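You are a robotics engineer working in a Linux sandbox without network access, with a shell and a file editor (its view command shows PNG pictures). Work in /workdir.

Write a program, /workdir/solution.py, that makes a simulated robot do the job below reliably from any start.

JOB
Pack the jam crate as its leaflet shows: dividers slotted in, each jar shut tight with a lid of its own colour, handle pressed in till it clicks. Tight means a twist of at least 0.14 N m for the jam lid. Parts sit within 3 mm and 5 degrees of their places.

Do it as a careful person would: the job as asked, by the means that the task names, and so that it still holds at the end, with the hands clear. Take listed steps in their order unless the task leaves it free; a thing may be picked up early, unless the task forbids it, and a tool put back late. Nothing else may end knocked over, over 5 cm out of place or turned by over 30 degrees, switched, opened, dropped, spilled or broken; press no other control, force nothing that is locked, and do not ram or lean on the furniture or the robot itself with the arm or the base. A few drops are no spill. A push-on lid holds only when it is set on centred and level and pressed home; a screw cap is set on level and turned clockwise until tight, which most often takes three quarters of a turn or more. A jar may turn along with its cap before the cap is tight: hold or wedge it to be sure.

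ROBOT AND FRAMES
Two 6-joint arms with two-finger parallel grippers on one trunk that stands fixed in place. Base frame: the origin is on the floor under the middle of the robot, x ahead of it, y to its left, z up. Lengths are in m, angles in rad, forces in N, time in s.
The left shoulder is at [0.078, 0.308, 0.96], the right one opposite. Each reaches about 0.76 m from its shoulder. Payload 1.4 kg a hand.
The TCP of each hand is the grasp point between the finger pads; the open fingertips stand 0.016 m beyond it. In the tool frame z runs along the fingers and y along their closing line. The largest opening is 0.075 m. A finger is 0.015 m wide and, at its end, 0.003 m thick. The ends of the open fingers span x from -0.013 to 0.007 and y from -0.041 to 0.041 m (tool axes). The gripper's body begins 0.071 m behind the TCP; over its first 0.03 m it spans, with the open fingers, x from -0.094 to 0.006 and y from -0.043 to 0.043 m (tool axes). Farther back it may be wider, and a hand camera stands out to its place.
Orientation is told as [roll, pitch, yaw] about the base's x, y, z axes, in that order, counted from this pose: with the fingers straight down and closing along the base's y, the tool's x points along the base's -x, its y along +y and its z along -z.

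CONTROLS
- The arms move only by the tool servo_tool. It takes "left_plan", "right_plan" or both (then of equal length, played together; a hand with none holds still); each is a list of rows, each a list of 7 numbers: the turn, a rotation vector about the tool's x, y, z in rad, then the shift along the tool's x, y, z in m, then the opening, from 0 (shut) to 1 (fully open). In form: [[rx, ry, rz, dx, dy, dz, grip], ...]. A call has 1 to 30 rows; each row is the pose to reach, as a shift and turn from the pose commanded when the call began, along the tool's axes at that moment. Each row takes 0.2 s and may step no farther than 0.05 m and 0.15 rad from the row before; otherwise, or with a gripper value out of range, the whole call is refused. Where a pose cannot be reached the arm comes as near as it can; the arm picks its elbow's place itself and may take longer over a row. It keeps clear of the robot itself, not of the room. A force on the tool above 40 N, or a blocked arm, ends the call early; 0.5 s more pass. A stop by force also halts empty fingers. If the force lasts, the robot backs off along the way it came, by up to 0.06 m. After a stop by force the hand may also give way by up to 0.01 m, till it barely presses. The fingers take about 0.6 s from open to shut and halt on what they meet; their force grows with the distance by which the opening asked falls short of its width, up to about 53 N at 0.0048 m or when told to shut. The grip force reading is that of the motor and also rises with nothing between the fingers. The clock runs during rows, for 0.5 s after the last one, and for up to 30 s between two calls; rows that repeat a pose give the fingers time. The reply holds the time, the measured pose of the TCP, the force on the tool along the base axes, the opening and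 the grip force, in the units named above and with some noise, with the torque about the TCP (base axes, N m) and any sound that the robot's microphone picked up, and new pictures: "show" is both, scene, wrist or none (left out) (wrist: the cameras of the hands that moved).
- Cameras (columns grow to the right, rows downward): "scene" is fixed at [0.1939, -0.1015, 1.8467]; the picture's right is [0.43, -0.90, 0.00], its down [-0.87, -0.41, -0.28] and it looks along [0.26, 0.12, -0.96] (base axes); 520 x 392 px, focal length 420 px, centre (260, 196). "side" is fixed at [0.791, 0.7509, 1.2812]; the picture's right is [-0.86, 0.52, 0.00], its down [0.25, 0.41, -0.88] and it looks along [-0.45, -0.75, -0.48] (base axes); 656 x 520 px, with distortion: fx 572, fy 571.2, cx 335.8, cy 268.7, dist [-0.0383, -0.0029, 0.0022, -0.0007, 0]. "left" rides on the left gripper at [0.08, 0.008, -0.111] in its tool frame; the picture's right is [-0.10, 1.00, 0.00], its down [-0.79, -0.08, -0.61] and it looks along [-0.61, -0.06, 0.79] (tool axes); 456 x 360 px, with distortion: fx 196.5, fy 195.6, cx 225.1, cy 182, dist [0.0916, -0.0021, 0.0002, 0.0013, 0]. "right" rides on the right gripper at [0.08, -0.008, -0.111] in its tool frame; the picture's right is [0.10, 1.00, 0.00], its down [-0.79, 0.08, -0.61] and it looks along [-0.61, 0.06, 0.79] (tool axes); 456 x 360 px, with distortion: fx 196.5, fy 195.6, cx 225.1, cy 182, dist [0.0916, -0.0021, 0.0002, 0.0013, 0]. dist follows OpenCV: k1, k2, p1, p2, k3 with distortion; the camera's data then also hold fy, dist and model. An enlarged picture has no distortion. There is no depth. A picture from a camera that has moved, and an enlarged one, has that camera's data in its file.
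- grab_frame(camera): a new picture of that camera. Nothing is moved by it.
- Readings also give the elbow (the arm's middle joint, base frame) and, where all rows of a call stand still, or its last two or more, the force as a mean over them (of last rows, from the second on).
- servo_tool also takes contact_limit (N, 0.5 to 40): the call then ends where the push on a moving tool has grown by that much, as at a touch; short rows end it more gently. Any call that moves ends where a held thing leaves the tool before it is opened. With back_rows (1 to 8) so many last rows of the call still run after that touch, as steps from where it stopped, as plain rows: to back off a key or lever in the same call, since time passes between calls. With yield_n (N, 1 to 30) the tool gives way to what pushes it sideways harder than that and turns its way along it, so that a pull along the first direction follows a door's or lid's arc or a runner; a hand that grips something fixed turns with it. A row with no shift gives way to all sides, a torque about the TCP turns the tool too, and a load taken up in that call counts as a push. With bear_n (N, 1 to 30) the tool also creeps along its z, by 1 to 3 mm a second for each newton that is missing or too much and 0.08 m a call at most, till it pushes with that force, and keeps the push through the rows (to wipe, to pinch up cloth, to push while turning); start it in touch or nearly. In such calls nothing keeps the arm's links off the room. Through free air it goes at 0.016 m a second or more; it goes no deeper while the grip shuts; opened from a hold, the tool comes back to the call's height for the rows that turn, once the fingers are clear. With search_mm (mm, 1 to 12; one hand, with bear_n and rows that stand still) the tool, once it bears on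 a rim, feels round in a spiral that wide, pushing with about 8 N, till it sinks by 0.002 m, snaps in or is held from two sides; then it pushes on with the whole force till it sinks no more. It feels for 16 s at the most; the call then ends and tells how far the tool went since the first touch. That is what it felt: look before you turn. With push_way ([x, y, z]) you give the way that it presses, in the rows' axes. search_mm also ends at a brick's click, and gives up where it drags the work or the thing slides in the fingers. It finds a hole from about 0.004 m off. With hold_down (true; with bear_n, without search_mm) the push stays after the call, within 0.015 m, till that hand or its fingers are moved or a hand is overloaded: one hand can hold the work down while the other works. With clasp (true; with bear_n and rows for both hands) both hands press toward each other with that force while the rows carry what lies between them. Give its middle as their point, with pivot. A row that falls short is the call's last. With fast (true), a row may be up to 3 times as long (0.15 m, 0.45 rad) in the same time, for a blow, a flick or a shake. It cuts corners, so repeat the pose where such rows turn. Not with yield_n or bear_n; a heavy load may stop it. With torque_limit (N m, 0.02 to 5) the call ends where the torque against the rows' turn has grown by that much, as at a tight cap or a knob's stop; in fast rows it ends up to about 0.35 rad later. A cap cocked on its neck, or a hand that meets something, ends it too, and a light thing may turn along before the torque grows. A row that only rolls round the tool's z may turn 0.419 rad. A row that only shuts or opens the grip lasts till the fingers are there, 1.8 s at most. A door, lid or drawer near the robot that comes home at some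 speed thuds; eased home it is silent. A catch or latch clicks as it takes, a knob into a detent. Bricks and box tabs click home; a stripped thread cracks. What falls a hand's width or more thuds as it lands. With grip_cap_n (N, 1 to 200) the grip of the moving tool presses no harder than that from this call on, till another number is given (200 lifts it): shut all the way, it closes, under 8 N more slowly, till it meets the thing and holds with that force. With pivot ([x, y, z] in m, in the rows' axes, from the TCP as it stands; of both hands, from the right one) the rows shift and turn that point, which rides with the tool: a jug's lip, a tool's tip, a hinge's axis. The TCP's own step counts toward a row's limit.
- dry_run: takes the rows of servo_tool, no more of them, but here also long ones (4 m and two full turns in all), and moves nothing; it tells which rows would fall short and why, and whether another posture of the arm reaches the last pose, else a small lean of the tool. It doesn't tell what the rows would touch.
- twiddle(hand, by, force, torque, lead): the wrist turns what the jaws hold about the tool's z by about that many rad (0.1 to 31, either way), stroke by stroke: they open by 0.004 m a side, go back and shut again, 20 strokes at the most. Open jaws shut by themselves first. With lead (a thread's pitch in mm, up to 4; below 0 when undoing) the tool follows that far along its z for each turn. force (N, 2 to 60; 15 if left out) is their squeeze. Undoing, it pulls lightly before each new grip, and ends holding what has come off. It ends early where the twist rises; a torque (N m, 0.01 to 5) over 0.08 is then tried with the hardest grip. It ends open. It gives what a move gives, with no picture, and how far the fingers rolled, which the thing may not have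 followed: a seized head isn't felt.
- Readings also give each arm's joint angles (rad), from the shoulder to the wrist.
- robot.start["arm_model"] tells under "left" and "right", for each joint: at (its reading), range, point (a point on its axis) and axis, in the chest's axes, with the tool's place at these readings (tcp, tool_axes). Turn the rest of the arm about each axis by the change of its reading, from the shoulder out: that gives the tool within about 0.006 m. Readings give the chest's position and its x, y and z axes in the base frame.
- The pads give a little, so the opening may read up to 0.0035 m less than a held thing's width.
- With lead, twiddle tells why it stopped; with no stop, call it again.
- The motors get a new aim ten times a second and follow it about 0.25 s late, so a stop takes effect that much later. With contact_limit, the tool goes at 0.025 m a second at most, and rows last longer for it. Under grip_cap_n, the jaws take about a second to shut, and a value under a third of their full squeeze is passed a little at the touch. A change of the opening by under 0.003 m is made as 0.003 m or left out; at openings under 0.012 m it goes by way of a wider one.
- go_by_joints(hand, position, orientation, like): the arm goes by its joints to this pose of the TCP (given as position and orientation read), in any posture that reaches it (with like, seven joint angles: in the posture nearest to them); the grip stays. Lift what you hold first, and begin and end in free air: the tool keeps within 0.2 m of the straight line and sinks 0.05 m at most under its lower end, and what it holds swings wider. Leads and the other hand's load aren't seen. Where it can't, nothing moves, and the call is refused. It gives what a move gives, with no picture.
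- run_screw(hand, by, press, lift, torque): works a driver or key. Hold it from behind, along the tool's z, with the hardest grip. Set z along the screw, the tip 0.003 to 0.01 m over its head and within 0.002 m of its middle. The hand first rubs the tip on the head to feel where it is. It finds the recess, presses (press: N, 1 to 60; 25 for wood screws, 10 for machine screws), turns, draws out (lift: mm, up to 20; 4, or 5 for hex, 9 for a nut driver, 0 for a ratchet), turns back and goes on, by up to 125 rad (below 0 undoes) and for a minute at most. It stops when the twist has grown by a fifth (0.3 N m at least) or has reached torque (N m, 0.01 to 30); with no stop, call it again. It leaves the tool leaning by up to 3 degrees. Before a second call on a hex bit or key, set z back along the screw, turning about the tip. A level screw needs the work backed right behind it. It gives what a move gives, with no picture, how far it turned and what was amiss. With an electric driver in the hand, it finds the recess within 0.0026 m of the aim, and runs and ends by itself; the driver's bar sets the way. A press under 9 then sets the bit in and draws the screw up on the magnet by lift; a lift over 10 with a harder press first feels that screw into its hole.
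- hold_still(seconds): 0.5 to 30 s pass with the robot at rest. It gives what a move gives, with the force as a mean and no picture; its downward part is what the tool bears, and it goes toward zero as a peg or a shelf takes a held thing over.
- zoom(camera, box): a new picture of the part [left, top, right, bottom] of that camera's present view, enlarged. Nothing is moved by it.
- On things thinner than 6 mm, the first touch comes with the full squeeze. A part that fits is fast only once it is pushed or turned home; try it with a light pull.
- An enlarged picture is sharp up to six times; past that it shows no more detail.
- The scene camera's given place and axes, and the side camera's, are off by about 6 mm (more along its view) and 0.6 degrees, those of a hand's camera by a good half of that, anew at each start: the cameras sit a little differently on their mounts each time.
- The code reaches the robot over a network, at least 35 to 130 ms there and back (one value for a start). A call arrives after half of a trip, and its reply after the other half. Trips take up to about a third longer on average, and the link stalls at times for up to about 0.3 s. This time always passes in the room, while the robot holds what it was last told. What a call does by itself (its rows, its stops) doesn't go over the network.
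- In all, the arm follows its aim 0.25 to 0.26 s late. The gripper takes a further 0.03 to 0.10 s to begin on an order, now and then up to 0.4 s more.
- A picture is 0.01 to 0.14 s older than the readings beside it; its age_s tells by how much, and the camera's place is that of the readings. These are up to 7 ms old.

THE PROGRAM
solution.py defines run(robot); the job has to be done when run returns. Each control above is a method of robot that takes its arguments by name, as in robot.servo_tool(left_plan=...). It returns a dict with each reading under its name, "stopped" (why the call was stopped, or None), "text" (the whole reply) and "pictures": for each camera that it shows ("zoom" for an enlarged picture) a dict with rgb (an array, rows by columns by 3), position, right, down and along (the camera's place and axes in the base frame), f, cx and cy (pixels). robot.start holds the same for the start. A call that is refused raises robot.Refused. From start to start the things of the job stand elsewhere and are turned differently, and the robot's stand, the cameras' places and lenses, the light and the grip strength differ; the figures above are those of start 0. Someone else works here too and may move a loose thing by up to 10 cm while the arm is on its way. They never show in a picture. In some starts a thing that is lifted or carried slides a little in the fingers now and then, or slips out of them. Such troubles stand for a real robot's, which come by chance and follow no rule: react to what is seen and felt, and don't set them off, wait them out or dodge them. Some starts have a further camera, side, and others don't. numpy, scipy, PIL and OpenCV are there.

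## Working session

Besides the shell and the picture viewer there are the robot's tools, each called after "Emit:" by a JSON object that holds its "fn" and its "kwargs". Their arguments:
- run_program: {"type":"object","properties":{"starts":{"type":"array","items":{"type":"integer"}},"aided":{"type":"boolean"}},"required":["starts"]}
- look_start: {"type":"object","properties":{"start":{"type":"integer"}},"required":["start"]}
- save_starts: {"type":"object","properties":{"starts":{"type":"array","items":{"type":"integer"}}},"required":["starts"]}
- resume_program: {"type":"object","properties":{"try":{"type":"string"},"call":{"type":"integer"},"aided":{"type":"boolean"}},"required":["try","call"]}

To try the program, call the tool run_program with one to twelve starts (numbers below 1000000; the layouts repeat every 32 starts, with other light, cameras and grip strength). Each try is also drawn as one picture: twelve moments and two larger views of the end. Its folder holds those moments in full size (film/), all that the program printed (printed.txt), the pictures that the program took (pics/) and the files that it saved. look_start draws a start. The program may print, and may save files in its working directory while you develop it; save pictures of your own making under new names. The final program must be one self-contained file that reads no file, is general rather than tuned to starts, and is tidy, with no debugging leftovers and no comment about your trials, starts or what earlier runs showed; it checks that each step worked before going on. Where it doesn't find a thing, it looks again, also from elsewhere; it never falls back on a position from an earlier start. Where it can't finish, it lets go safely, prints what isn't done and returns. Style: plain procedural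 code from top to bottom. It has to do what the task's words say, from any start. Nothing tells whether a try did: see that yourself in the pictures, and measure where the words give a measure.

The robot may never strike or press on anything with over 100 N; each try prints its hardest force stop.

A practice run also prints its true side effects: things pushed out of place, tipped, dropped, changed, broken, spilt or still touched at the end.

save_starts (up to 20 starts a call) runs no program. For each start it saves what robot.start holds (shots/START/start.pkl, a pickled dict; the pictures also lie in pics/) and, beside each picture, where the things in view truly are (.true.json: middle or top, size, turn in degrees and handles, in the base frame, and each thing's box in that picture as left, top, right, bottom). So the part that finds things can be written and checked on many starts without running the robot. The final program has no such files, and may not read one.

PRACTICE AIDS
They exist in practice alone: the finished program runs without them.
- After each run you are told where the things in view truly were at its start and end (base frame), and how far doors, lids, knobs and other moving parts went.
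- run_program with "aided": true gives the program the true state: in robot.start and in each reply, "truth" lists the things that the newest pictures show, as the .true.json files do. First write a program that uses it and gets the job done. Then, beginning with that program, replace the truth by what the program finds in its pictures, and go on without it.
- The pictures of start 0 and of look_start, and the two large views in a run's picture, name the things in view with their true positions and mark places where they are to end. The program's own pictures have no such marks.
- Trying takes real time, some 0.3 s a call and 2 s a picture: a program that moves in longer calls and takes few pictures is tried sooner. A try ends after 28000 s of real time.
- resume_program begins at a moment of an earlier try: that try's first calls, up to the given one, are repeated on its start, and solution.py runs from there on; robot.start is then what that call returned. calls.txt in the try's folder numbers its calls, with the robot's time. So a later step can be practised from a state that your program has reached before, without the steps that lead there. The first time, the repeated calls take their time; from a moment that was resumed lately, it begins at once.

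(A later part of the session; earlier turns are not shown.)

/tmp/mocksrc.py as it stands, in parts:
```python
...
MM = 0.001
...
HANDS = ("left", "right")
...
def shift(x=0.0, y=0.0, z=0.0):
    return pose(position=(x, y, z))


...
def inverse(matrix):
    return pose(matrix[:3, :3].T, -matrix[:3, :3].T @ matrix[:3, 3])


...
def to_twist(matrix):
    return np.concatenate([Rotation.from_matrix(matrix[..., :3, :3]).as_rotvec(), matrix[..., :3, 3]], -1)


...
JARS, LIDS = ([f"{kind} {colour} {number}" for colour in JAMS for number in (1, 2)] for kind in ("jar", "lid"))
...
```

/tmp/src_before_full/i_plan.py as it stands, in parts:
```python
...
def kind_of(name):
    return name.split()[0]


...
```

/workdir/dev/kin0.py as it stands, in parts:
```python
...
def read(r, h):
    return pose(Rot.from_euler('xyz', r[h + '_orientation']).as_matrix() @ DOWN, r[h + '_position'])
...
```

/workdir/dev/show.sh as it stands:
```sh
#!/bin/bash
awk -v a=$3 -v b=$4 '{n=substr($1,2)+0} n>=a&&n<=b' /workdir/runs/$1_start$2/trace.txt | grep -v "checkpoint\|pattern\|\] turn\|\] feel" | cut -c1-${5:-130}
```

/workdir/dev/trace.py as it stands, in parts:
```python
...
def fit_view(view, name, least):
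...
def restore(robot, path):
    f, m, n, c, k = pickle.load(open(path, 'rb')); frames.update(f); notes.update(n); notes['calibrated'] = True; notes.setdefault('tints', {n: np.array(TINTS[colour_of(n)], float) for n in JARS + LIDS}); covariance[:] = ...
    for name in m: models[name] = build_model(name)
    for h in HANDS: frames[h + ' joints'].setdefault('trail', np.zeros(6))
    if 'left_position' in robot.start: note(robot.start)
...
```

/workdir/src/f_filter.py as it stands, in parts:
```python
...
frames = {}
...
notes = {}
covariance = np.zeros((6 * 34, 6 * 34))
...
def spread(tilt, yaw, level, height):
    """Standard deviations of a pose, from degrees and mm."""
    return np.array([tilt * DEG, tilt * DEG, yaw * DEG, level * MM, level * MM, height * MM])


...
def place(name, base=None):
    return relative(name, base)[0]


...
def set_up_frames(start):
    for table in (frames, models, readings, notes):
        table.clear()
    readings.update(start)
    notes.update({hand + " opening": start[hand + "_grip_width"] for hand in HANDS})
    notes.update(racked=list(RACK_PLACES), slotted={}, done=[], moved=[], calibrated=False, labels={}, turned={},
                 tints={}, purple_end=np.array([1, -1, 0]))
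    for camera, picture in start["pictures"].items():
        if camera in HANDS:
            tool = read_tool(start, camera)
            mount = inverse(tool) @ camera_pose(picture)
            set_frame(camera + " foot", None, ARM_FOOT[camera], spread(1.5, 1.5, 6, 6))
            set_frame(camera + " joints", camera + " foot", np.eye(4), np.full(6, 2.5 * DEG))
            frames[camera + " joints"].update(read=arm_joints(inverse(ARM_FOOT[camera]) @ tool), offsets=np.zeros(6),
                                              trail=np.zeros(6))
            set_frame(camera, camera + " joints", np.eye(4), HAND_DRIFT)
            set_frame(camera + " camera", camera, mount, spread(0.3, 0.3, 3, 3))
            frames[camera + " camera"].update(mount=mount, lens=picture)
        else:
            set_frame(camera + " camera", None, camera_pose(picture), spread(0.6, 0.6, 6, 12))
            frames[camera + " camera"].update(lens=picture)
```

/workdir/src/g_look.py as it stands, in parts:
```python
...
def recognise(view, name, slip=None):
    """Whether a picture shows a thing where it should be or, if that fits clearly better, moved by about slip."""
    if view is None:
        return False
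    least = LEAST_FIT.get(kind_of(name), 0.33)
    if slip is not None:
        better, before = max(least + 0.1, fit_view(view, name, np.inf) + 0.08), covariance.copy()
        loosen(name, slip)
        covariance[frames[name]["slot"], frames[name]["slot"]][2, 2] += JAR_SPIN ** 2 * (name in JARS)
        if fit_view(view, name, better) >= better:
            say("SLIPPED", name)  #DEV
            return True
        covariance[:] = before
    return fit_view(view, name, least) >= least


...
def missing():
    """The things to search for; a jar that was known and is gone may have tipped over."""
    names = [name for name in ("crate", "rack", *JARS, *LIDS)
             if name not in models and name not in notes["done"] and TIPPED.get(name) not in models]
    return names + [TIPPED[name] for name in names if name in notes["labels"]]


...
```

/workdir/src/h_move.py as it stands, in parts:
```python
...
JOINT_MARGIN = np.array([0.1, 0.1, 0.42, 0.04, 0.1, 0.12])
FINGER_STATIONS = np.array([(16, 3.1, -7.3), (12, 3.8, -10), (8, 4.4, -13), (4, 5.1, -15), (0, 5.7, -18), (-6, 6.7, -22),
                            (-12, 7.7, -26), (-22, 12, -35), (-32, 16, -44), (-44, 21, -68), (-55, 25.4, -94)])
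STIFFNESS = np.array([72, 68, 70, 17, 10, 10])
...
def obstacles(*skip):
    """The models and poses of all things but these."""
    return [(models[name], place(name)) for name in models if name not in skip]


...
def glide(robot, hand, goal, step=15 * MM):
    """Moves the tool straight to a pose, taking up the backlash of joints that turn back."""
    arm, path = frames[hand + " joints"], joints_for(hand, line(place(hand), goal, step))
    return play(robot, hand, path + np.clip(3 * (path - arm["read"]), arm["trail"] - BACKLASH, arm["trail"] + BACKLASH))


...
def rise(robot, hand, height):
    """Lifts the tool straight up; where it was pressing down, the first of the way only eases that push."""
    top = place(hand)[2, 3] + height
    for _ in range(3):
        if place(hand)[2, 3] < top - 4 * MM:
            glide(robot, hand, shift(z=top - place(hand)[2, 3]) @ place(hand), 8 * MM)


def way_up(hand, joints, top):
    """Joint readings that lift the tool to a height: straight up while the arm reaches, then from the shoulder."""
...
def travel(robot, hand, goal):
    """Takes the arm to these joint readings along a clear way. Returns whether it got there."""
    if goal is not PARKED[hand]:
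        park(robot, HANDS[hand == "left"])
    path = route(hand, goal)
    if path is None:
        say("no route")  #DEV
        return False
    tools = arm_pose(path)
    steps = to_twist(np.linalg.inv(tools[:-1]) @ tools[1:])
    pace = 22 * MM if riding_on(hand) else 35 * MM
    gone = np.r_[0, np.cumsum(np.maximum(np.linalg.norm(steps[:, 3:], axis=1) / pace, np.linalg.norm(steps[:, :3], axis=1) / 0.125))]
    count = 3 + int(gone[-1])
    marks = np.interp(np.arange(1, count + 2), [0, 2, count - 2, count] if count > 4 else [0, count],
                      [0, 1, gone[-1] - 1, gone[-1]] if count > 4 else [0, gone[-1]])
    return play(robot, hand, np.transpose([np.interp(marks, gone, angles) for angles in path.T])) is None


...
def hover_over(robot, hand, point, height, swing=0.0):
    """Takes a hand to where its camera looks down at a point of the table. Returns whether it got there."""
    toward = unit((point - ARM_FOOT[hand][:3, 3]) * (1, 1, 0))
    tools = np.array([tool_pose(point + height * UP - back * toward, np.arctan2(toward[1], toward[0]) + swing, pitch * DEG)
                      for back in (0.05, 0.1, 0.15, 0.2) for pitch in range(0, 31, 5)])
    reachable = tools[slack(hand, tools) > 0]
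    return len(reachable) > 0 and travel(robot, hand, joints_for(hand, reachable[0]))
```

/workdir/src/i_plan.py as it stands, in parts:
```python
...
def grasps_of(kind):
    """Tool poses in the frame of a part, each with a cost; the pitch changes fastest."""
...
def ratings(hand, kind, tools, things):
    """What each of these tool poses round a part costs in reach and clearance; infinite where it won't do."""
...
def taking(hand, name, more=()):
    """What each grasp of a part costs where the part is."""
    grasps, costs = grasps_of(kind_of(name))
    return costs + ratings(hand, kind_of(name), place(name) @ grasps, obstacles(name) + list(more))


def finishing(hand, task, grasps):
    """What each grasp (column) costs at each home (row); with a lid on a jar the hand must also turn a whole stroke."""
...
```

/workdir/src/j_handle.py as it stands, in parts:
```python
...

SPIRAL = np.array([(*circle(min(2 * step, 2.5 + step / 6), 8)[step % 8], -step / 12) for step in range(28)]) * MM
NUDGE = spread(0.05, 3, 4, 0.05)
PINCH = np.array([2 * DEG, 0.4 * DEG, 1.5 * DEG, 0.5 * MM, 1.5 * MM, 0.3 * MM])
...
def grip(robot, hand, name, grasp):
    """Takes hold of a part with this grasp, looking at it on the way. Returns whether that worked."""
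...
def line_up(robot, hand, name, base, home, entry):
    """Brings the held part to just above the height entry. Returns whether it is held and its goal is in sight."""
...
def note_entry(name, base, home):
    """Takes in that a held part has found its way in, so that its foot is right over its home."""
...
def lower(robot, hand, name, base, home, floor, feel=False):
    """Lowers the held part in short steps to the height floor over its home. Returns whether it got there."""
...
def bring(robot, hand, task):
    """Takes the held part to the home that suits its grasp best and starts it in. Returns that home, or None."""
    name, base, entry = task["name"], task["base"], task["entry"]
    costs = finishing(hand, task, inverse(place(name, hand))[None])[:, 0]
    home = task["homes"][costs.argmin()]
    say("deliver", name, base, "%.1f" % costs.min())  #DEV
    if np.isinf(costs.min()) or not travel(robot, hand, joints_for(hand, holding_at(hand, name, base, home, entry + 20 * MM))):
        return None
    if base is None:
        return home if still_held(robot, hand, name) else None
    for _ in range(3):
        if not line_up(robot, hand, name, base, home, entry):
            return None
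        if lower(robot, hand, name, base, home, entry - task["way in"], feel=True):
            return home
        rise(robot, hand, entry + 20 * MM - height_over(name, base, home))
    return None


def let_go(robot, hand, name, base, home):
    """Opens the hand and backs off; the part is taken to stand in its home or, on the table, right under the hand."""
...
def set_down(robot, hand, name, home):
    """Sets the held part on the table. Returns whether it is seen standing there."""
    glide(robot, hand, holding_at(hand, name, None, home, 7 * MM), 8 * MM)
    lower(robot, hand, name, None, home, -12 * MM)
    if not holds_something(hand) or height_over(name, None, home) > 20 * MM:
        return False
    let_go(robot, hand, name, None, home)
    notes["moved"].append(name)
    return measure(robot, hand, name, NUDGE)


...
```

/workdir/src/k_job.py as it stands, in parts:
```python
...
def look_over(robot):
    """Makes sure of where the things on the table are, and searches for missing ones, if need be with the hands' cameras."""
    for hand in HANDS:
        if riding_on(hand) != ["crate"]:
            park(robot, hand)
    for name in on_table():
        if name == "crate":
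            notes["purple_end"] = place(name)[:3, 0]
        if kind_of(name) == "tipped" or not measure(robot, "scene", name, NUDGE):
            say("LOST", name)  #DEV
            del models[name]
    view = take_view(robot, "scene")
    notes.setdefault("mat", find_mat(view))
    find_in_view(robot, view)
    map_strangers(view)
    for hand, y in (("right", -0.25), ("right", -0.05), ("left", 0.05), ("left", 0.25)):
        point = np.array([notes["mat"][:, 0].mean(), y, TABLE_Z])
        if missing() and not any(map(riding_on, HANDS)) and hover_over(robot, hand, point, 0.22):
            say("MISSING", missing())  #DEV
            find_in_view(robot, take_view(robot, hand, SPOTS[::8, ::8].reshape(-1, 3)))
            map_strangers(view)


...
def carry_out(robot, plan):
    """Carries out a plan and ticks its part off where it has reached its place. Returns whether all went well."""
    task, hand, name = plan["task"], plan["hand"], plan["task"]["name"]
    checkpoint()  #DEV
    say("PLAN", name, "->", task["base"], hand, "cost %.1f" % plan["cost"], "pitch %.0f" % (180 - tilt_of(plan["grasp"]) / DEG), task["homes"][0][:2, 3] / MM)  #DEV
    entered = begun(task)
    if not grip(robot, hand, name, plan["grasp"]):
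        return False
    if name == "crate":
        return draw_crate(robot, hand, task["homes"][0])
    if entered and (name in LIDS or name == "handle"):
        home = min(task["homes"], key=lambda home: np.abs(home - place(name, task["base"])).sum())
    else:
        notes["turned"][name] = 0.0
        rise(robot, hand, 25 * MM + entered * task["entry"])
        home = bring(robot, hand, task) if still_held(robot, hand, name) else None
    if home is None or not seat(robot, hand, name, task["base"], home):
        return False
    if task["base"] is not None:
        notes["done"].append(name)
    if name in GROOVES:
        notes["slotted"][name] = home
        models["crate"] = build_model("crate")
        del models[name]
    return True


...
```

```bash
cd /workdir; for a in "105 284 292" "105 352 366" "68 308 321" "75 838 856" "97 450 468" "13 105 132" "66 1012 1026"; do echo "-- $a"; dev/show.sh 033 $a | grep -v "lower\|scene [^c]"| tail -7; done
```

```text
-- 105 284 292
[287 262s] fit right crate q 0.83 n 335 moved [-0.1  0.   0.  -0.1 -0.2 -0.8] other 0.83 
[287 262s] down [0.1 0.  0.1 0.3 0.5 0.4] [0.1, 0.3, 3.7]
[291 266s] fit right crate q 0.83 n 449 moved [-0.1  0.1 -0.  -0.4  0.4  1.2] other 0.84 
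[292 266s] fit right jar purple 2 q 0.64 n 159 moved [ 0.2 -0.4  5.2  1.6  0.5  0.7] other 0.64 
[292 266s] LEFT AT jar purple 2 [ 0.1 -0.1  5.1  0.9  0.3  0. ]
[292 266s] SETBACK 29
-- 105 352 366
[362 325s] fit left  jar red 1 q 0.78 n 184 moved [ 0.  -0.   0.1  0.5  0.2  0.3]  
[362 325s] before close [ 0.  -0.1  0.  -0.2 -0.2  0.9]
[363 327s] width 0.0336
[366 329s] fit left  jar red 1 q 0.76 n 189 moved [-1.4  2.2 10.8  0.6 -0.6 -8.7] other 0.10 
[366 329s] SLIPPED jar red 1
[366 329s] deliver jar red 1 crate inf
[366 329s] SETBACK 29
-- 68 308 321
[316 281s] LEFT AT jar red 2 [ 0.   0.1  1.   0.5 -0.5  0.1]
[316 281s] PLAN jar red 1 -> crate left cost 0.2 pitch 15 [-57.  -28.7]
[319 292s] bare {}
[320 292s] fit scene crate q 0.75 n 625 moved [ 0.1  0.  -0.1  0.1  0.2  0. ] other 0.75 
[321 292s] fit left  jar red 1 q 0.79 n 196 moved [ 0.5  0.6 -0.1  2.5 -1.8 -3.1] other 0.79 
[321 292s] labels jar red 1 -1.00
[321 292s] SETBACK 29
-- 75 838 856
[846 823s] fit scene crate q 0.71 n 613 moved [-0.1  0.   0.1  0.1  0.8  0.9] other 0.71 
[847 823s] fit right lid red 1 q 0.00 n 84 moved [0. 0. 0. 0. 0. 0.] other 0.00 REJECTED
[847 823s] SETBACK 29
[850 829s] fit scene crate q 0.71 n 613 moved [-0.1  0.   0.   0.1  0.3  1. ] other 0.71 
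[853 829s] LOST lid red 1
[856 829s] tint lid red 1 [129.5   4.2]
[856 829s] PLAN lid red 1 -> jar red 2 right cost 1.4 pitch 15 [0. 0.]
-- 97 450 468
[456 407s] fit left  jar purple 2 q 0.64 n 134 moved [ 0.2 -0.3 -0.6 -0.3 -0.6  0.1] other 0.64 
[456 407s] LEFT AT jar purple 2 [ 0.1 -0.1 -0.5 -0.4 -0.5  0.1]
[456 407s] PLAN lid purple 1 -> jar purple 2 right cost 0.1 pitch 10 [0. 0.]
[459 418s] bare {'lid purple 1': 0.52}
[459 418s] SETBACK 29
[463 423s] fit scene crate q 0.73 n 533 moved [ 0.1 -0.   0.  -0.1  1.  -0.5] other 0.73 
[465 423s] LOST lid purple 1
-- 13 105 132
[113 116s] bare {}
[114 116s] fit scene crate q 0.63 n 247 moved [-0.  -0.  -0.1  0.   0.1 -0.5] other 0.63 
[115 116s] fit right jar purple 2 q 0.62 n 197 moved [-0.1  0.   0.1  0.2  0.3  0.7] other 0.62 
[117 118s] fit right jar purple 2 q 0.06 n 192 moved [-0.1  0.1  0.   0.2  0.9  0.9]  REJECTED
[117 118s] SETBACK 27
[121 125s] fit scene crate q 0.77 n 465 moved [-0.  -0.1 -0.   0.2  0.3 -0.6] other 0.77 
[128 125s] LOST jar purple 2
-- 66 1012 1026
[1018 975s] fit left  lid red 2 q 0.77 n 68 moved [ 0.4  0.3  0.1  1.  -2.9  0.2]  
[1021 979s] width 0.0358
[1025 982s] fit left  crate q 0.80 n 189 moved [ 0.6 -0.1 -0.2 -0.3  0.5  0.3] other 0.80 
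[1026 982s] fit left  lid red 2 q 0.69 n 71 moved [ 1.   1.1 -0.1  0.4 -2.3  2.1] other 0.24 
[1026 982s] SLIPPED lid red 2
[1026 982s] LEFT AT lid red 2 [ 1.   1.  -0.   0.1 -1.7  2.4]
[1026 982s] SETBACK 29
```

```bash
cd /workdir; awk '{n=substr($1,2)+0} n<=160' runs/033_start71/trace.txt | grep -v "checkpoint\|labels\|crate\|rack\| q 0.[5-9].*jar" | cut -c1-110 | grep -v "fit.*jar.* q 0.[5-9]" | head -90
```

```text
[6 8s] tint jar red 1 [58.   2.9]
[7 8s] tint jar red 2 [120.7   2.3]
[8 8s] tint jar orange 1 [25.7 42.3]
[9 8s] tint jar purple 1 [6.5 7.1]
[9 8s] fit scene jar purple 1 q 0.46 n 208 moved [  0.2   0.  -15.5  -1.3   0.4  -1.4] other 0.46 
[10 8s] tint jar purple 2 [10.7  1.2]
[11 8s] tint jar orange 2 [ 0.2 28.4]
[12 8s] pattern 0.20
[12 8s] tint lid purple 1 [ 46.  -66.7]
[12 8s] fit scene lid purple 1 q 0.47 n 84 moved [ 0.2  1.   0.  -0.9 -3.9  3. ] other 0.47 
[13 8s] pattern 0.52
[13 8s] tint lid red 1 [ 65.9 -95.7]
[13 8s] fit scene lid red 1 q 0.25 n 84 moved [ 0.   0.3 -0.   1.7 -1.1 11.3] other 0.25 
[14 8s] pattern 0.62
[14 8s] tint lid red 2 [148.    0.1]
[14 8s] fit scene lid red 2 q 0.62 n 84 moved [-0.4  1.3 -0.  -1.6 -1.   7. ] other 0.61 
[15 8s] pattern 0.24
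[15 8s] tint lid orange 1 [69.6  3.1]
[15 8s] fit scene lid orange 1 q 0.66 n 84 moved [-0.2  0.6 -0.  -2.4 -7.5  0.2] other 0.66 
[16 8s] pattern 0.14
[16 8s] tint lid orange 2 [ 0.1 52.4]
[16 8s] fit scene lid orange 2 q 0.58 n 84 moved [ 0.2  1.4 -0.  -0.5 -2.5 10.7] other 0.57 
[17 8s] pattern 0.09
[18 8s] pattern 0.06
[19 8s] pattern 0.01
[20 8s] pattern 0.91
[20 8s] tint lid purple 2 [58.1 42.9]
[21 8s] pattern 0.04
[22 8s] pattern 0.02
[23 8s] pattern 0.80
[23 8s] tint lid purple 2 [46.4 32.6]
[24 8s] pattern 0.05
[25 8s] pattern 0.16
[25 8s] tint lid purple 2 [25.2 30.7]
[26 8s] pattern 0.05
[27 21s] MISSING ['lid purple 2']
[29 21s] pattern 0.00
[30 21s] pattern 0.07
[31 21s] pattern 0.10
[32 21s] pattern 0.13
[32 21s] tint lid purple 2 [83.9 76.3]
[33 21s] pattern 0.02
[34 21s] pattern 0.14
[34 21s] tint lid purple 2 [46.3 28.8]
[35 21s] pattern 0.06
[36 21s] pattern 0.07
[37 21s] pattern 0.00
[38 21s] pattern 0.07
[39 21s] pattern 0.08
[40 25s] MISSING ['lid purple 2']
[42 25s] pattern 0.41
[42 25s] tint lid purple 2 [37.9 -0.7]
[43 25s] pattern 0.11
[44 25s] pattern 0.02
[45 25s] pattern 0.18
[45 25s] tint lid purple 2 [75.6 69.5]
[46 25s] pattern 0.00
[47 25s] pattern 0.00
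[48 25s] pattern 0.02
[49 25s] pattern 0.03
[50 25s] pattern 0.06
[51 25s] pattern 0.18
[51 25s] tint lid purple 2 [32.8 20.5]
[52 25s] pattern 0.06
[53 25s] pattern 0.09
[55 35s] MISSING ['lid purple 2']
[57 35s] pattern 0.45
[57 35s] tint lid purple 2 [  72.1 -115.5]
[57 35s] fit left  lid purple 2 q 0.50 n 84 moved [-2.9 -3.3  0.  -1.5  5.2  3.9] other 0.50 
[60 39s] fit left  left q 0.72 n 124 moved [-0.2  0.   0.3  3.4 -1.1 -0.3]  
[62 40s] fit left  left q 0.82 n 124 moved [-0.1  0.1  0.1  0.2  0.  -0.3]  
[71 58s] fit right right q 0.63 n 124 moved [ 0.2 -0.1 -0.1  1.7  2.2 -0.2]  
[73 60s] fit right right q 0.71 n 124 moved [ 0.1 -0.1 -0.   0.5 -0.  -1. ]  
[85 72s] fit scene jar purple 1 q 0.46 n 208 moved [ 0.2  0.  -0.1 -0.4  0.8 -1.8] other 0.45 
[88 72s] fit scene lid purple 1 q 0.44 n 84 moved [-0.1  0.8  0.   0.2 -0.4  2. ] other 0.44 
[89 72s] fit scene lid red 1 q 0.18 n 84 moved [ 0.1 -0.   0.3  4.7  0.6 -7.2] other 0.24 REJECTED
[89 72s] LOST lid red 1
[90 72s] fit scene lid red 2 q 0.61 n 84 moved [-0.5  1.1 -0.   0.9  0.6  6.4] other 0.62 
[91 72s] fit scene lid orange 1 q 0.63 n 84 moved [ 0.1  0.8 -0.  -0.3 -0.4  1.1] other 0.63 
[92 72s] fit scene lid orange 2 q 0.58 n 84 moved [ 0.4  1.4  0.   1.7 -0.7 10.7] other 0.58 
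[93 72s] fit scene lid purple 2 q 0.30 n 84 moved [-0.   0.9  0.   0.5 -0.   4.5] other 0.30 
[95 72s] pattern 0.09
[96 72s] pattern 0.01
[97 72s] pattern 0.02
[98 72s] pattern 0.09
[99 72s] pattern 0.04
[100 72s] pattern 0.73
[100 72s] tint lid red 1 [48.1 32.8]
[101 72s] pattern 0.80
[101 72s] tint lid red 1 [58.1 44.1]
```

```bash
cd /workdir; awk '{n=substr($1,2)+0} n>=104&&n<=165' runs/033_start71/trace.txt | grep -v "checkpoint\|labels\|pattern" | cut -c1-110 | grep -v "fit.*jar.* q 0.[5-9]" | head -50; dev/show.sh 033 66 960 1060 | grep -v "crate" | head -50
```

```text
[105 72s] tint lid red 1 [25.7 30.7]
[106 81s] MISSING ['lid red 1']
[113 81s] tint lid red 1 [52.6 45.4]
[114 81s] tint lid red 1 [50. 31.]
[118 81s] tint lid red 1 [-3.9 16.5]
[119 85s] MISSING ['lid red 1']
[121 85s] tint lid red 1 [54.  57.9]
[123 85s] tint lid red 1 [48.9 49.7]
[127 85s] tint lid red 1 [61.3  8.3]
[127 85s] fit right lid red 1 q 0.34 n 53 moved [ -0.7  -0.1   0.   -3.8 -12.1  -7.5] other 0.42 
[127 85s] PLAN crate -> None left cost 0.0 pitch 10 [432.6 -11.6]
[130 96s] bare {'jar purple 2': 0.95, 'lid orange 1': 0.54}
[130 96s] SETBACK 29
[134 103s] fit scene crate q 0.70 n 481 moved [-0.1 -0.1  0.   0.   0.1 -1.2] other 0.70 
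[135 103s] fit scene rack q 0.74 n 652 moved [-0.1 -0.2  0.   0.2 -0.1 -0.2] other 0.74 
[139 103s] fit scene jar purple 1 q 0.45 n 208 moved [ 0.2 -0.  -0.  -0.3  0.8 -1.8] other 0.46 
[140 103s] fit scene jar purple 2 q 0.00 n 216 moved [-0.   0.1 -0.  -0.2  0.1  0.8] other 0.03 REJECTED
[140 103s] LOST jar purple 2
[142 103s] fit scene lid purple 1 q 0.44 n 84 moved [-0.1  0.8  0.   0.1 -0.3  1.6] other 0.44 
[143 103s] fit scene lid red 2 q 0.62 n 84 moved [-0.5  1.1 -0.   0.9  0.6  6.1] other 0.61 
[144 103s] fit scene lid orange 1 q 0.03 n 84 moved [ 0.  -0.  -0.2  3.   5.1  1.4] other 0.03 REJECTED
[144 103s] LOST lid orange 1
[145 103s] fit scene lid orange 2 q 0.58 n 84 moved [ 0.5  1.3 -0.   1.7 -0.7 11. ] other 0.59 
[146 103s] fit scene lid purple 2 q 0.30 n 84 moved [-0.   0.9 -0.   0.6  0.   4.5] other 0.30 
[147 103s] fit scene lid red 1 q 0.59 n 84 moved [ 0.2  0.8  0.  -0.3 -0.6  1.9] other 0.59 
[149 103s] tint jar purple 2 [13.4 -7.9]
[149 103s] fit scene jar purple 2 q 0.43 n 216 moved [-0.1 -0.6 10.4 -1.2 -3.2  1.5] other 0.44 
[153 103s] tint lid orange 1 [ 0.3 50.2]
[153 103s] fit scene lid orange 1 q 0.58 n 84 moved [ 1.1  0.6  0.  -6.1 -0.1 11.4] other 0.57 
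[153 103s] PLAN crate -> None left cost 0.0 pitch 10 [432.6 -11.7]
[155 113s] bare {}
[156 113s] fit left  crate q 0.70 n 272 moved [ 0.4  0.4  0.2  0.6  2.6 -0. ] other 0.70 
[158 114s] fit left  crate q 0.68 n 270 moved [ 0.4  0.1  0.1 -0.1  0.3 -0.8]  
[164 119s] fit left  crate q 0.67 n 250 moved [ 0.1 -0.1 -0.1 -1.6 -1.3  0.2]  
[164 119s] before close [-0.1  0.2 -0.3 -0.6  2.5  2.5]
[966 930s] askew -0.2
[971 933s] fit left  lid red 1 q 0.54 n 84 moved [ 1.3  0.7 -0.  -0.3  2.1 -0.9] other 0.55 
[971 933s] LEFT AT lid red 1 [ 0.2  0.1 -0.   0.   0.5  0. ]
[971 933s] PLAN lid red 2 -> jar red 1 left cost 6.6 pitch 35 [0. 0.]
[973 936s] bare {}
[975 936s] fit left  lid red 2 q 0.70 n 84 moved [0.8 0.9 0.  1.1 1.  2.4] other 0.69 
[977 939s] fit left  lid red 2 q 0.86 n 70 moved [ 0.8  0.6  0.1 -0.9  0.7 -1.3]  
[984 944s] fit left  lid red 2 q 0.85 n 68 moved [ 0.4  0.2  0.  -0.1 -0.2  1.1]  
[984 944s] before close [ 0.2 -0.   0.1  1.1 -0.7  1. ]
[985 946s] width 0.0387
[988 948s] fit left  lid red 2 q 0.76 n 55 moved [ 0.1  0.2 -0.3  0.3 -0.2  0.5] other 0.76 
[988 948s] deliver lid red 2 jar red 1 0.7
[990 952s] fit left  lid red 2 q 0.69 n 55 moved [-0.3  0.1  0.1 -0.1 -0.   0.1] other 0.69 
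[992 952s] fit left  jar red 1 q 0.67 n 138 moved [-0.3  0.1  0.3  0.2 -0.1  0.5]  
[995 954s] fit left  lid red 2 q 0.68 n 55 moved [-0.1 -0.2 -0.2  0.1 -0.  -0.1] other 0.67 
[998 955s] fit left  lid red 2 q 0.66 n 55 moved [-0.1  0.1  0.1 -0.  -0.1 -0.1] other 0.65 
[998 955s] settled [-0.1 -0.   0.2 -0.1  0.  13.4]
[999 956s] lower [-0.3 -0.   0.3  0.2 -0.9 11.7] lag 1.3 [-4.1, 3.6, 2.0]
[1000 957s] lower [ 0.2 -0.   0.1 -0.3  1.   8.2] lag 0.8 [-1.3, 0.1, 1.5]
[1001 958s] lower [ 0.3  0.   0.1 -0.   0.3  5.6] lag 1.2 [-1.3, 1.3, 2.0]
[1002 958s] lower [ 0.   0.2  0.1  0.4 -0.5  2.5] lag 1.1 [-1.2, -0.3, 2.1]
[1003 959s] lower [-0.2 -0.1 -0.1  0.5 -1.1  2.4] lag 3.0 [-0.3, -0.9, 5.1]
[1004 960s] lower [-0.2 -0.4 -0.   0.9 -1.1  2.4] lag 5.9 [-0.4, -0.6, 5.4]
[1005 961s] lower [-0.4 -0.5 -0.1  1.  -1.3  2.2] lag 8.7 [-2.0, 0.4, 7.4]
[1018 975s] fit left  lid red 2 q 0.77 n 68 moved [ 0.4  0.3  0.1  1.  -2.9  0.2]  
[1021 979s] width 0.0358
[1026 982s] fit left  lid red 2 q 0.69 n 71 moved [ 1.   1.1 -0.1  0.4 -2.3  2.1] other 0.24 
[1026 982s] SLIPPED lid red 2
[1026 982s] LEFT AT lid red 2 [ 1.   1.  -0.   0.1 -1.7  2.4]
[1026 982s] SETBACK 29
[1030 988s] fit scene rack q 0.75 n 661 moved [-0.1  0.   0.  -1.1 -4.3  1.6] other 0.76 
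[1031 988s] fit scene lid orange 1 q 0.74 n 84 moved [-0.1 -0.6 -0.  -3.2 -0.9  7.8] other 0.74 
[1032 988s] PLAN lid red 2 -> jar red 1 left cost 1.6 pitch 15 [0. 0.]
[1034 994s] bare {}
[1036 994s] fit left  lid red 2 q 0.54 n 83 moved [-0.2 -1.1 -0.   2.   2.1  1.7] other 0.54 
[1038 996s] fit left  lid red 2 q 0.60 n 84 moved [-0.6 -1.2  0.   0.3  0.7 -0.8]  
[1042 999s] fit left  lid red 2 q 0.68 n 84 moved [-1.2  0.5 -0.  -0.1  0.3  0.4]  
[1042 999s] before close [ 0.3 -0.6 -0.1  0.9  0.4  1.2]
[1043 1001s] width 0.039
[1044 1002s] lower [-0.3 -0.6 -0.1  1.2  0.1  1.9] lag 2.6 [-4.6, 5.7, 1.8]
[1045 1002s] lower [-0.2 -0.6 -0.2  1.3  0.4  1.9] lag 5.6 [1.0, -0.7, 3.5]
[1046 1003s] lower [ 0.4 -0.1 -0.2  1.9  0.4  2.3] lag 9.0 [6.0, -3.4, 4.6]
[1059 1017s] fit left  lid red 2 q 0.60 n 83 moved [-1.3 -0.4 -0.   1.9  1.9 -0.5]  
```

```bash
cd /workdir; python3 - <<'EOF'
def sub(f,a,b):
    s=open(f).read(); assert s.count(a)==1,(f,a,s.count(a)); open(f,'w').write(s.replace(a,b))
sub('src/h_move.py','''FINGER_STATIONS = np.array([(16, 3.1, -7.3), (12, 3.8, -10), (8, 4.4, -13), (4, 5.1, -15), (0, 5.7, -18), (-6, 6.7, -22),
                            (-12, 7.7, -26), (-22, 12, -35), (-32, 16, -44), (-44, 21, -68), (-55, 25.4, -94)])''',
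'''FINGER_STATIONS = [(z, np.interp(z, (-55, -12, 16), (25.4, 7.7, 3.1)), np.interp(z, (-55, 16), (-94, -7.3)))
                   for z in (16, 12, 8, 4, 0, -5, -10, -15, -20, -26, -33, -40, -47, -55)]  # z, thickness, x of the back''')
sub('src/i_plan.py','''    grasps, costs = grasps_of(kind_of(name))
    return costs + ratings(hand, kind_of(name), place(name) @ grasps, obstacles(name) + list(more))''',
'''    grasps, costs = grasps_of(kind_of(name))
    tools = place(name) @ grasps
    for failed in notes["failed"][hand]:
        costs = costs + 3 * np.exp(-((to_twist(inverse(failed) @ tools) / spread(12, 20, 15, 15)) ** 2).sum(1))
    return costs + ratings(hand, kind_of(name), tools, obstacles(name) + list(more))''')
sub('src/i_plan.py','''    """What each grasp of a part costs where the part is."""''','''    """What each grasp of a part costs where the part is; those like one that has failed there cost more."""''')
sub('src/f_filter.py','''tints={}, purple_end''','''tints={}, failed={hand: [] for hand in HANDS}, purple_end''')
sub('src/k_job.py','''    if not grip(robot, hand, name, plan["grasp"]):
        return False
''','''    if not grip(robot, hand, name, plan["grasp"]):
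        notes["failed"][hand].append(place(name) @ plan["grasp"])
        return False
''')
sub('src/k_job.py','''        if missing() and not any(map(riding_on, HANDS)) and hover_over(robot, hand, point, 0.22):''','''        wanted = missing() if notes["calibrated"] else "crate" in missing()
        if wanted and not any(map(riding_on, HANDS)) and hover_over(robot, hand, point, 0.22):''')
sub('src/g_look.py','''        better, before = max(least + 0.1, fit_view(view, name, np.inf) + 0.08), covariance.copy()
''','''        surely_there = name in JARS and frames[name]["parent"] in HANDS
        better = max(least if surely_there else least + 0.1, fit_view(view, name, np.inf) + 0.08)
        before = covariance.copy()
''')
sub('src/j_handle.py','''for step in range(28)]) * MM
''','''for step in range(18)]) * MM
ASIDE = np.array([(0, 0), (0, 0), (0, 1.5), (0, -1.5), (1.5, 0), (-1.5, 0)]) * MM
''')
sub('src/j_handle.py','''    for _ in range(3):
        if not line_up(robot, hand, name, base, home, entry):
            return None
        if lower(robot, hand, name, base, home, entry - task["way in"], feel=True):
            return home
''','''    rounded = name in JARS + LIDS
    for aside in ASIDE[:2] if rounded else ASIDE:
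        aim = home @ shift(*aside)
        if not line_up(robot, hand, name, base, aim, entry):
            return None
        if lower(robot, hand, name, base, aim, entry - task["way in"], feel=rounded):
            if aside.any():
                note_entry(name, base, home)
            return home
''')
sub('src/j_handle.py','''    """Takes the held part to the home that suits its grasp best and starts it in. Returns that home, or None."""''','''    """Takes the held part to the home that suits its grasp best and starts it in. Returns that home, or None.

    A jar or lid that is blocked feels for its way in. Other parts would turn in the fingers, and are lifted for a new try.
    """''')
sub('src/j_handle.py','''        return False
    let_go(robot, hand, name, None, home)''','''        return False
    glide(robot, hand, shift(z=5 * MM) @ place(hand))
    let_go(robot, hand, name, None, home)''')
sub('src/j_handle.py','''    """Sets the held part on the table. Returns whether it is seen standing there."""''','''    """Sets the held part on the table, eases the push and lets go. Returns whether it is seen standing there."""''')
sub('dev/trace.py',"notes['calibrated'] = True;","notes['calibrated'] = True; notes.setdefault('failed', {h: [] for h in HANDS});")
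EOF
cat dev/pl.sh; python3 build.py trace.py; cat > dev/mockall.sh <<'EOF'
#!/bin/bash
# plan costs of the mock on the 16 seen layouts
cd /workdir; for s in $(seq 0 15); do echo $s; done | xargs -P 4 -I{} sh -c 'timeout 500 python3 dev/mock.py - {} 2>&1 | grep -v "^start" | tr "\n" " " | cut -c1-150 > /tmp/mo{}.txt'
for s in $(seq 0 15); do echo "$s: $(cat /tmp/mo$s.txt) plans $(grep -c PLAN /tmp/mock$s/trace.txt) | $(grep PLAN /tmp/mock$s/trace.txt | sed -E 's/.*PLAN ([a-z]+).*-> ([A-Za-z]+).*cost ([0-9.]+) pitch ([0-9]+).*/\1>\2:\3@\4/' | awk -F'[:@]' '$2>4.5||$3>25{printf "%s ", $0}')"; done
EOF
chmod +x dev/mockall.sh; nproc; time dev/mockall.sh
```

```text
#!/bin/bash
# dev/pl.sh run starts...
r=$1; shift
for s in "$@"; do echo -n "$s: "; /workdir/dev/plans.sh /workdir/runs/${r}_start$s/trace.txt | sed 's/ [lr][0-9.]*\/[0-9]*,//g' | sed "s/<  MISSING[^>]*>/M/g;s/<  SLIPPED \([^>]*\) >/~/g;s/<  /</g;s/ >/>/g" | cut -c1-${W:-520}; done
1965 lines
2
0: The crate is packed.  plans 27 | lid>None:5.0@10 lid>None:5.0@10 lid>None:5.0@10 jar>crate:4.3@35 jar>crate:5.8@35 jar>crate:5.9@35 jar>None:9.3@35 
1: The crate is packed.  plans 24 | lid>None:5.0@10 jar>crate:4.3@35 jar>crate:5.7@35 
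2: The crate is packed.  plans 24 | lid>None:5.0@10 lid>jar:6.8@40 lid>jar:8.6@40 
3: The crate is packed.  plans 27 | lid>None:5.0@10 lid>None:5.0@10 lid>None:5.3@5 lid>None:6.8@10 jar>crate:2.8@30 
4: The crate is packed.  plans 22 | lid>None:6.9@25 jar>crate:4.3@35 jar>crate:3.2@30 
5: The crate is packed.  plans 22 | jar>crate:2.9@30 jar>crate:2.8@30 lid>jar:3.6@30 
6: The crate is packed.  plans 22 | 
7: The crate is packed.  plans 22 | 
8:    LIMIT right [ 2.   1.1  0.4 -0.   1.4  1. ] The crate is packed.  plans 23 | lid>None:5.0@10 jar>crate:2.8@30 jar>crate:5.2@35 jar>crate:5.3@35 jar>crate:6.2@40 
9: The crate is packed.  plans 24 | lid>None:5.2@15 jar>crate:3.2@30 jar>crate:4.3@35 
10: The crate is packed.  plans 22 | jar>crate:3.0@30 jar>crate:4.3@35 
11: The crate is packed.  plans 24 | jar>None:5.0@10 lid>None:5.7@20 
12: The crate is packed.  plans 24 | jar>None:5.0@10 lid>None:5.0@10 
13: The crate is packed.  plans 27 | lid>None:5.0@10 lid>None:5.0@10 jar>None:5.9@15 jar>None:11.3@30 jar>crate:2.8@30 jar>crate:2.8@30 jar>crate:3.1@30 
14: The crate is packed.  plans 25 | jar>None:5.0@10 lid>None:5.0@10 jar>crate:3.0@30 jar>crate:5.6@35 lid>jar:9.7@40 
15: The crate is packed.  plans 22 | jar>crate:6.2@40 jar>crate:6.5@40 
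real	2m20.162s
user	4m29.815s
sys	0m4.793s
```

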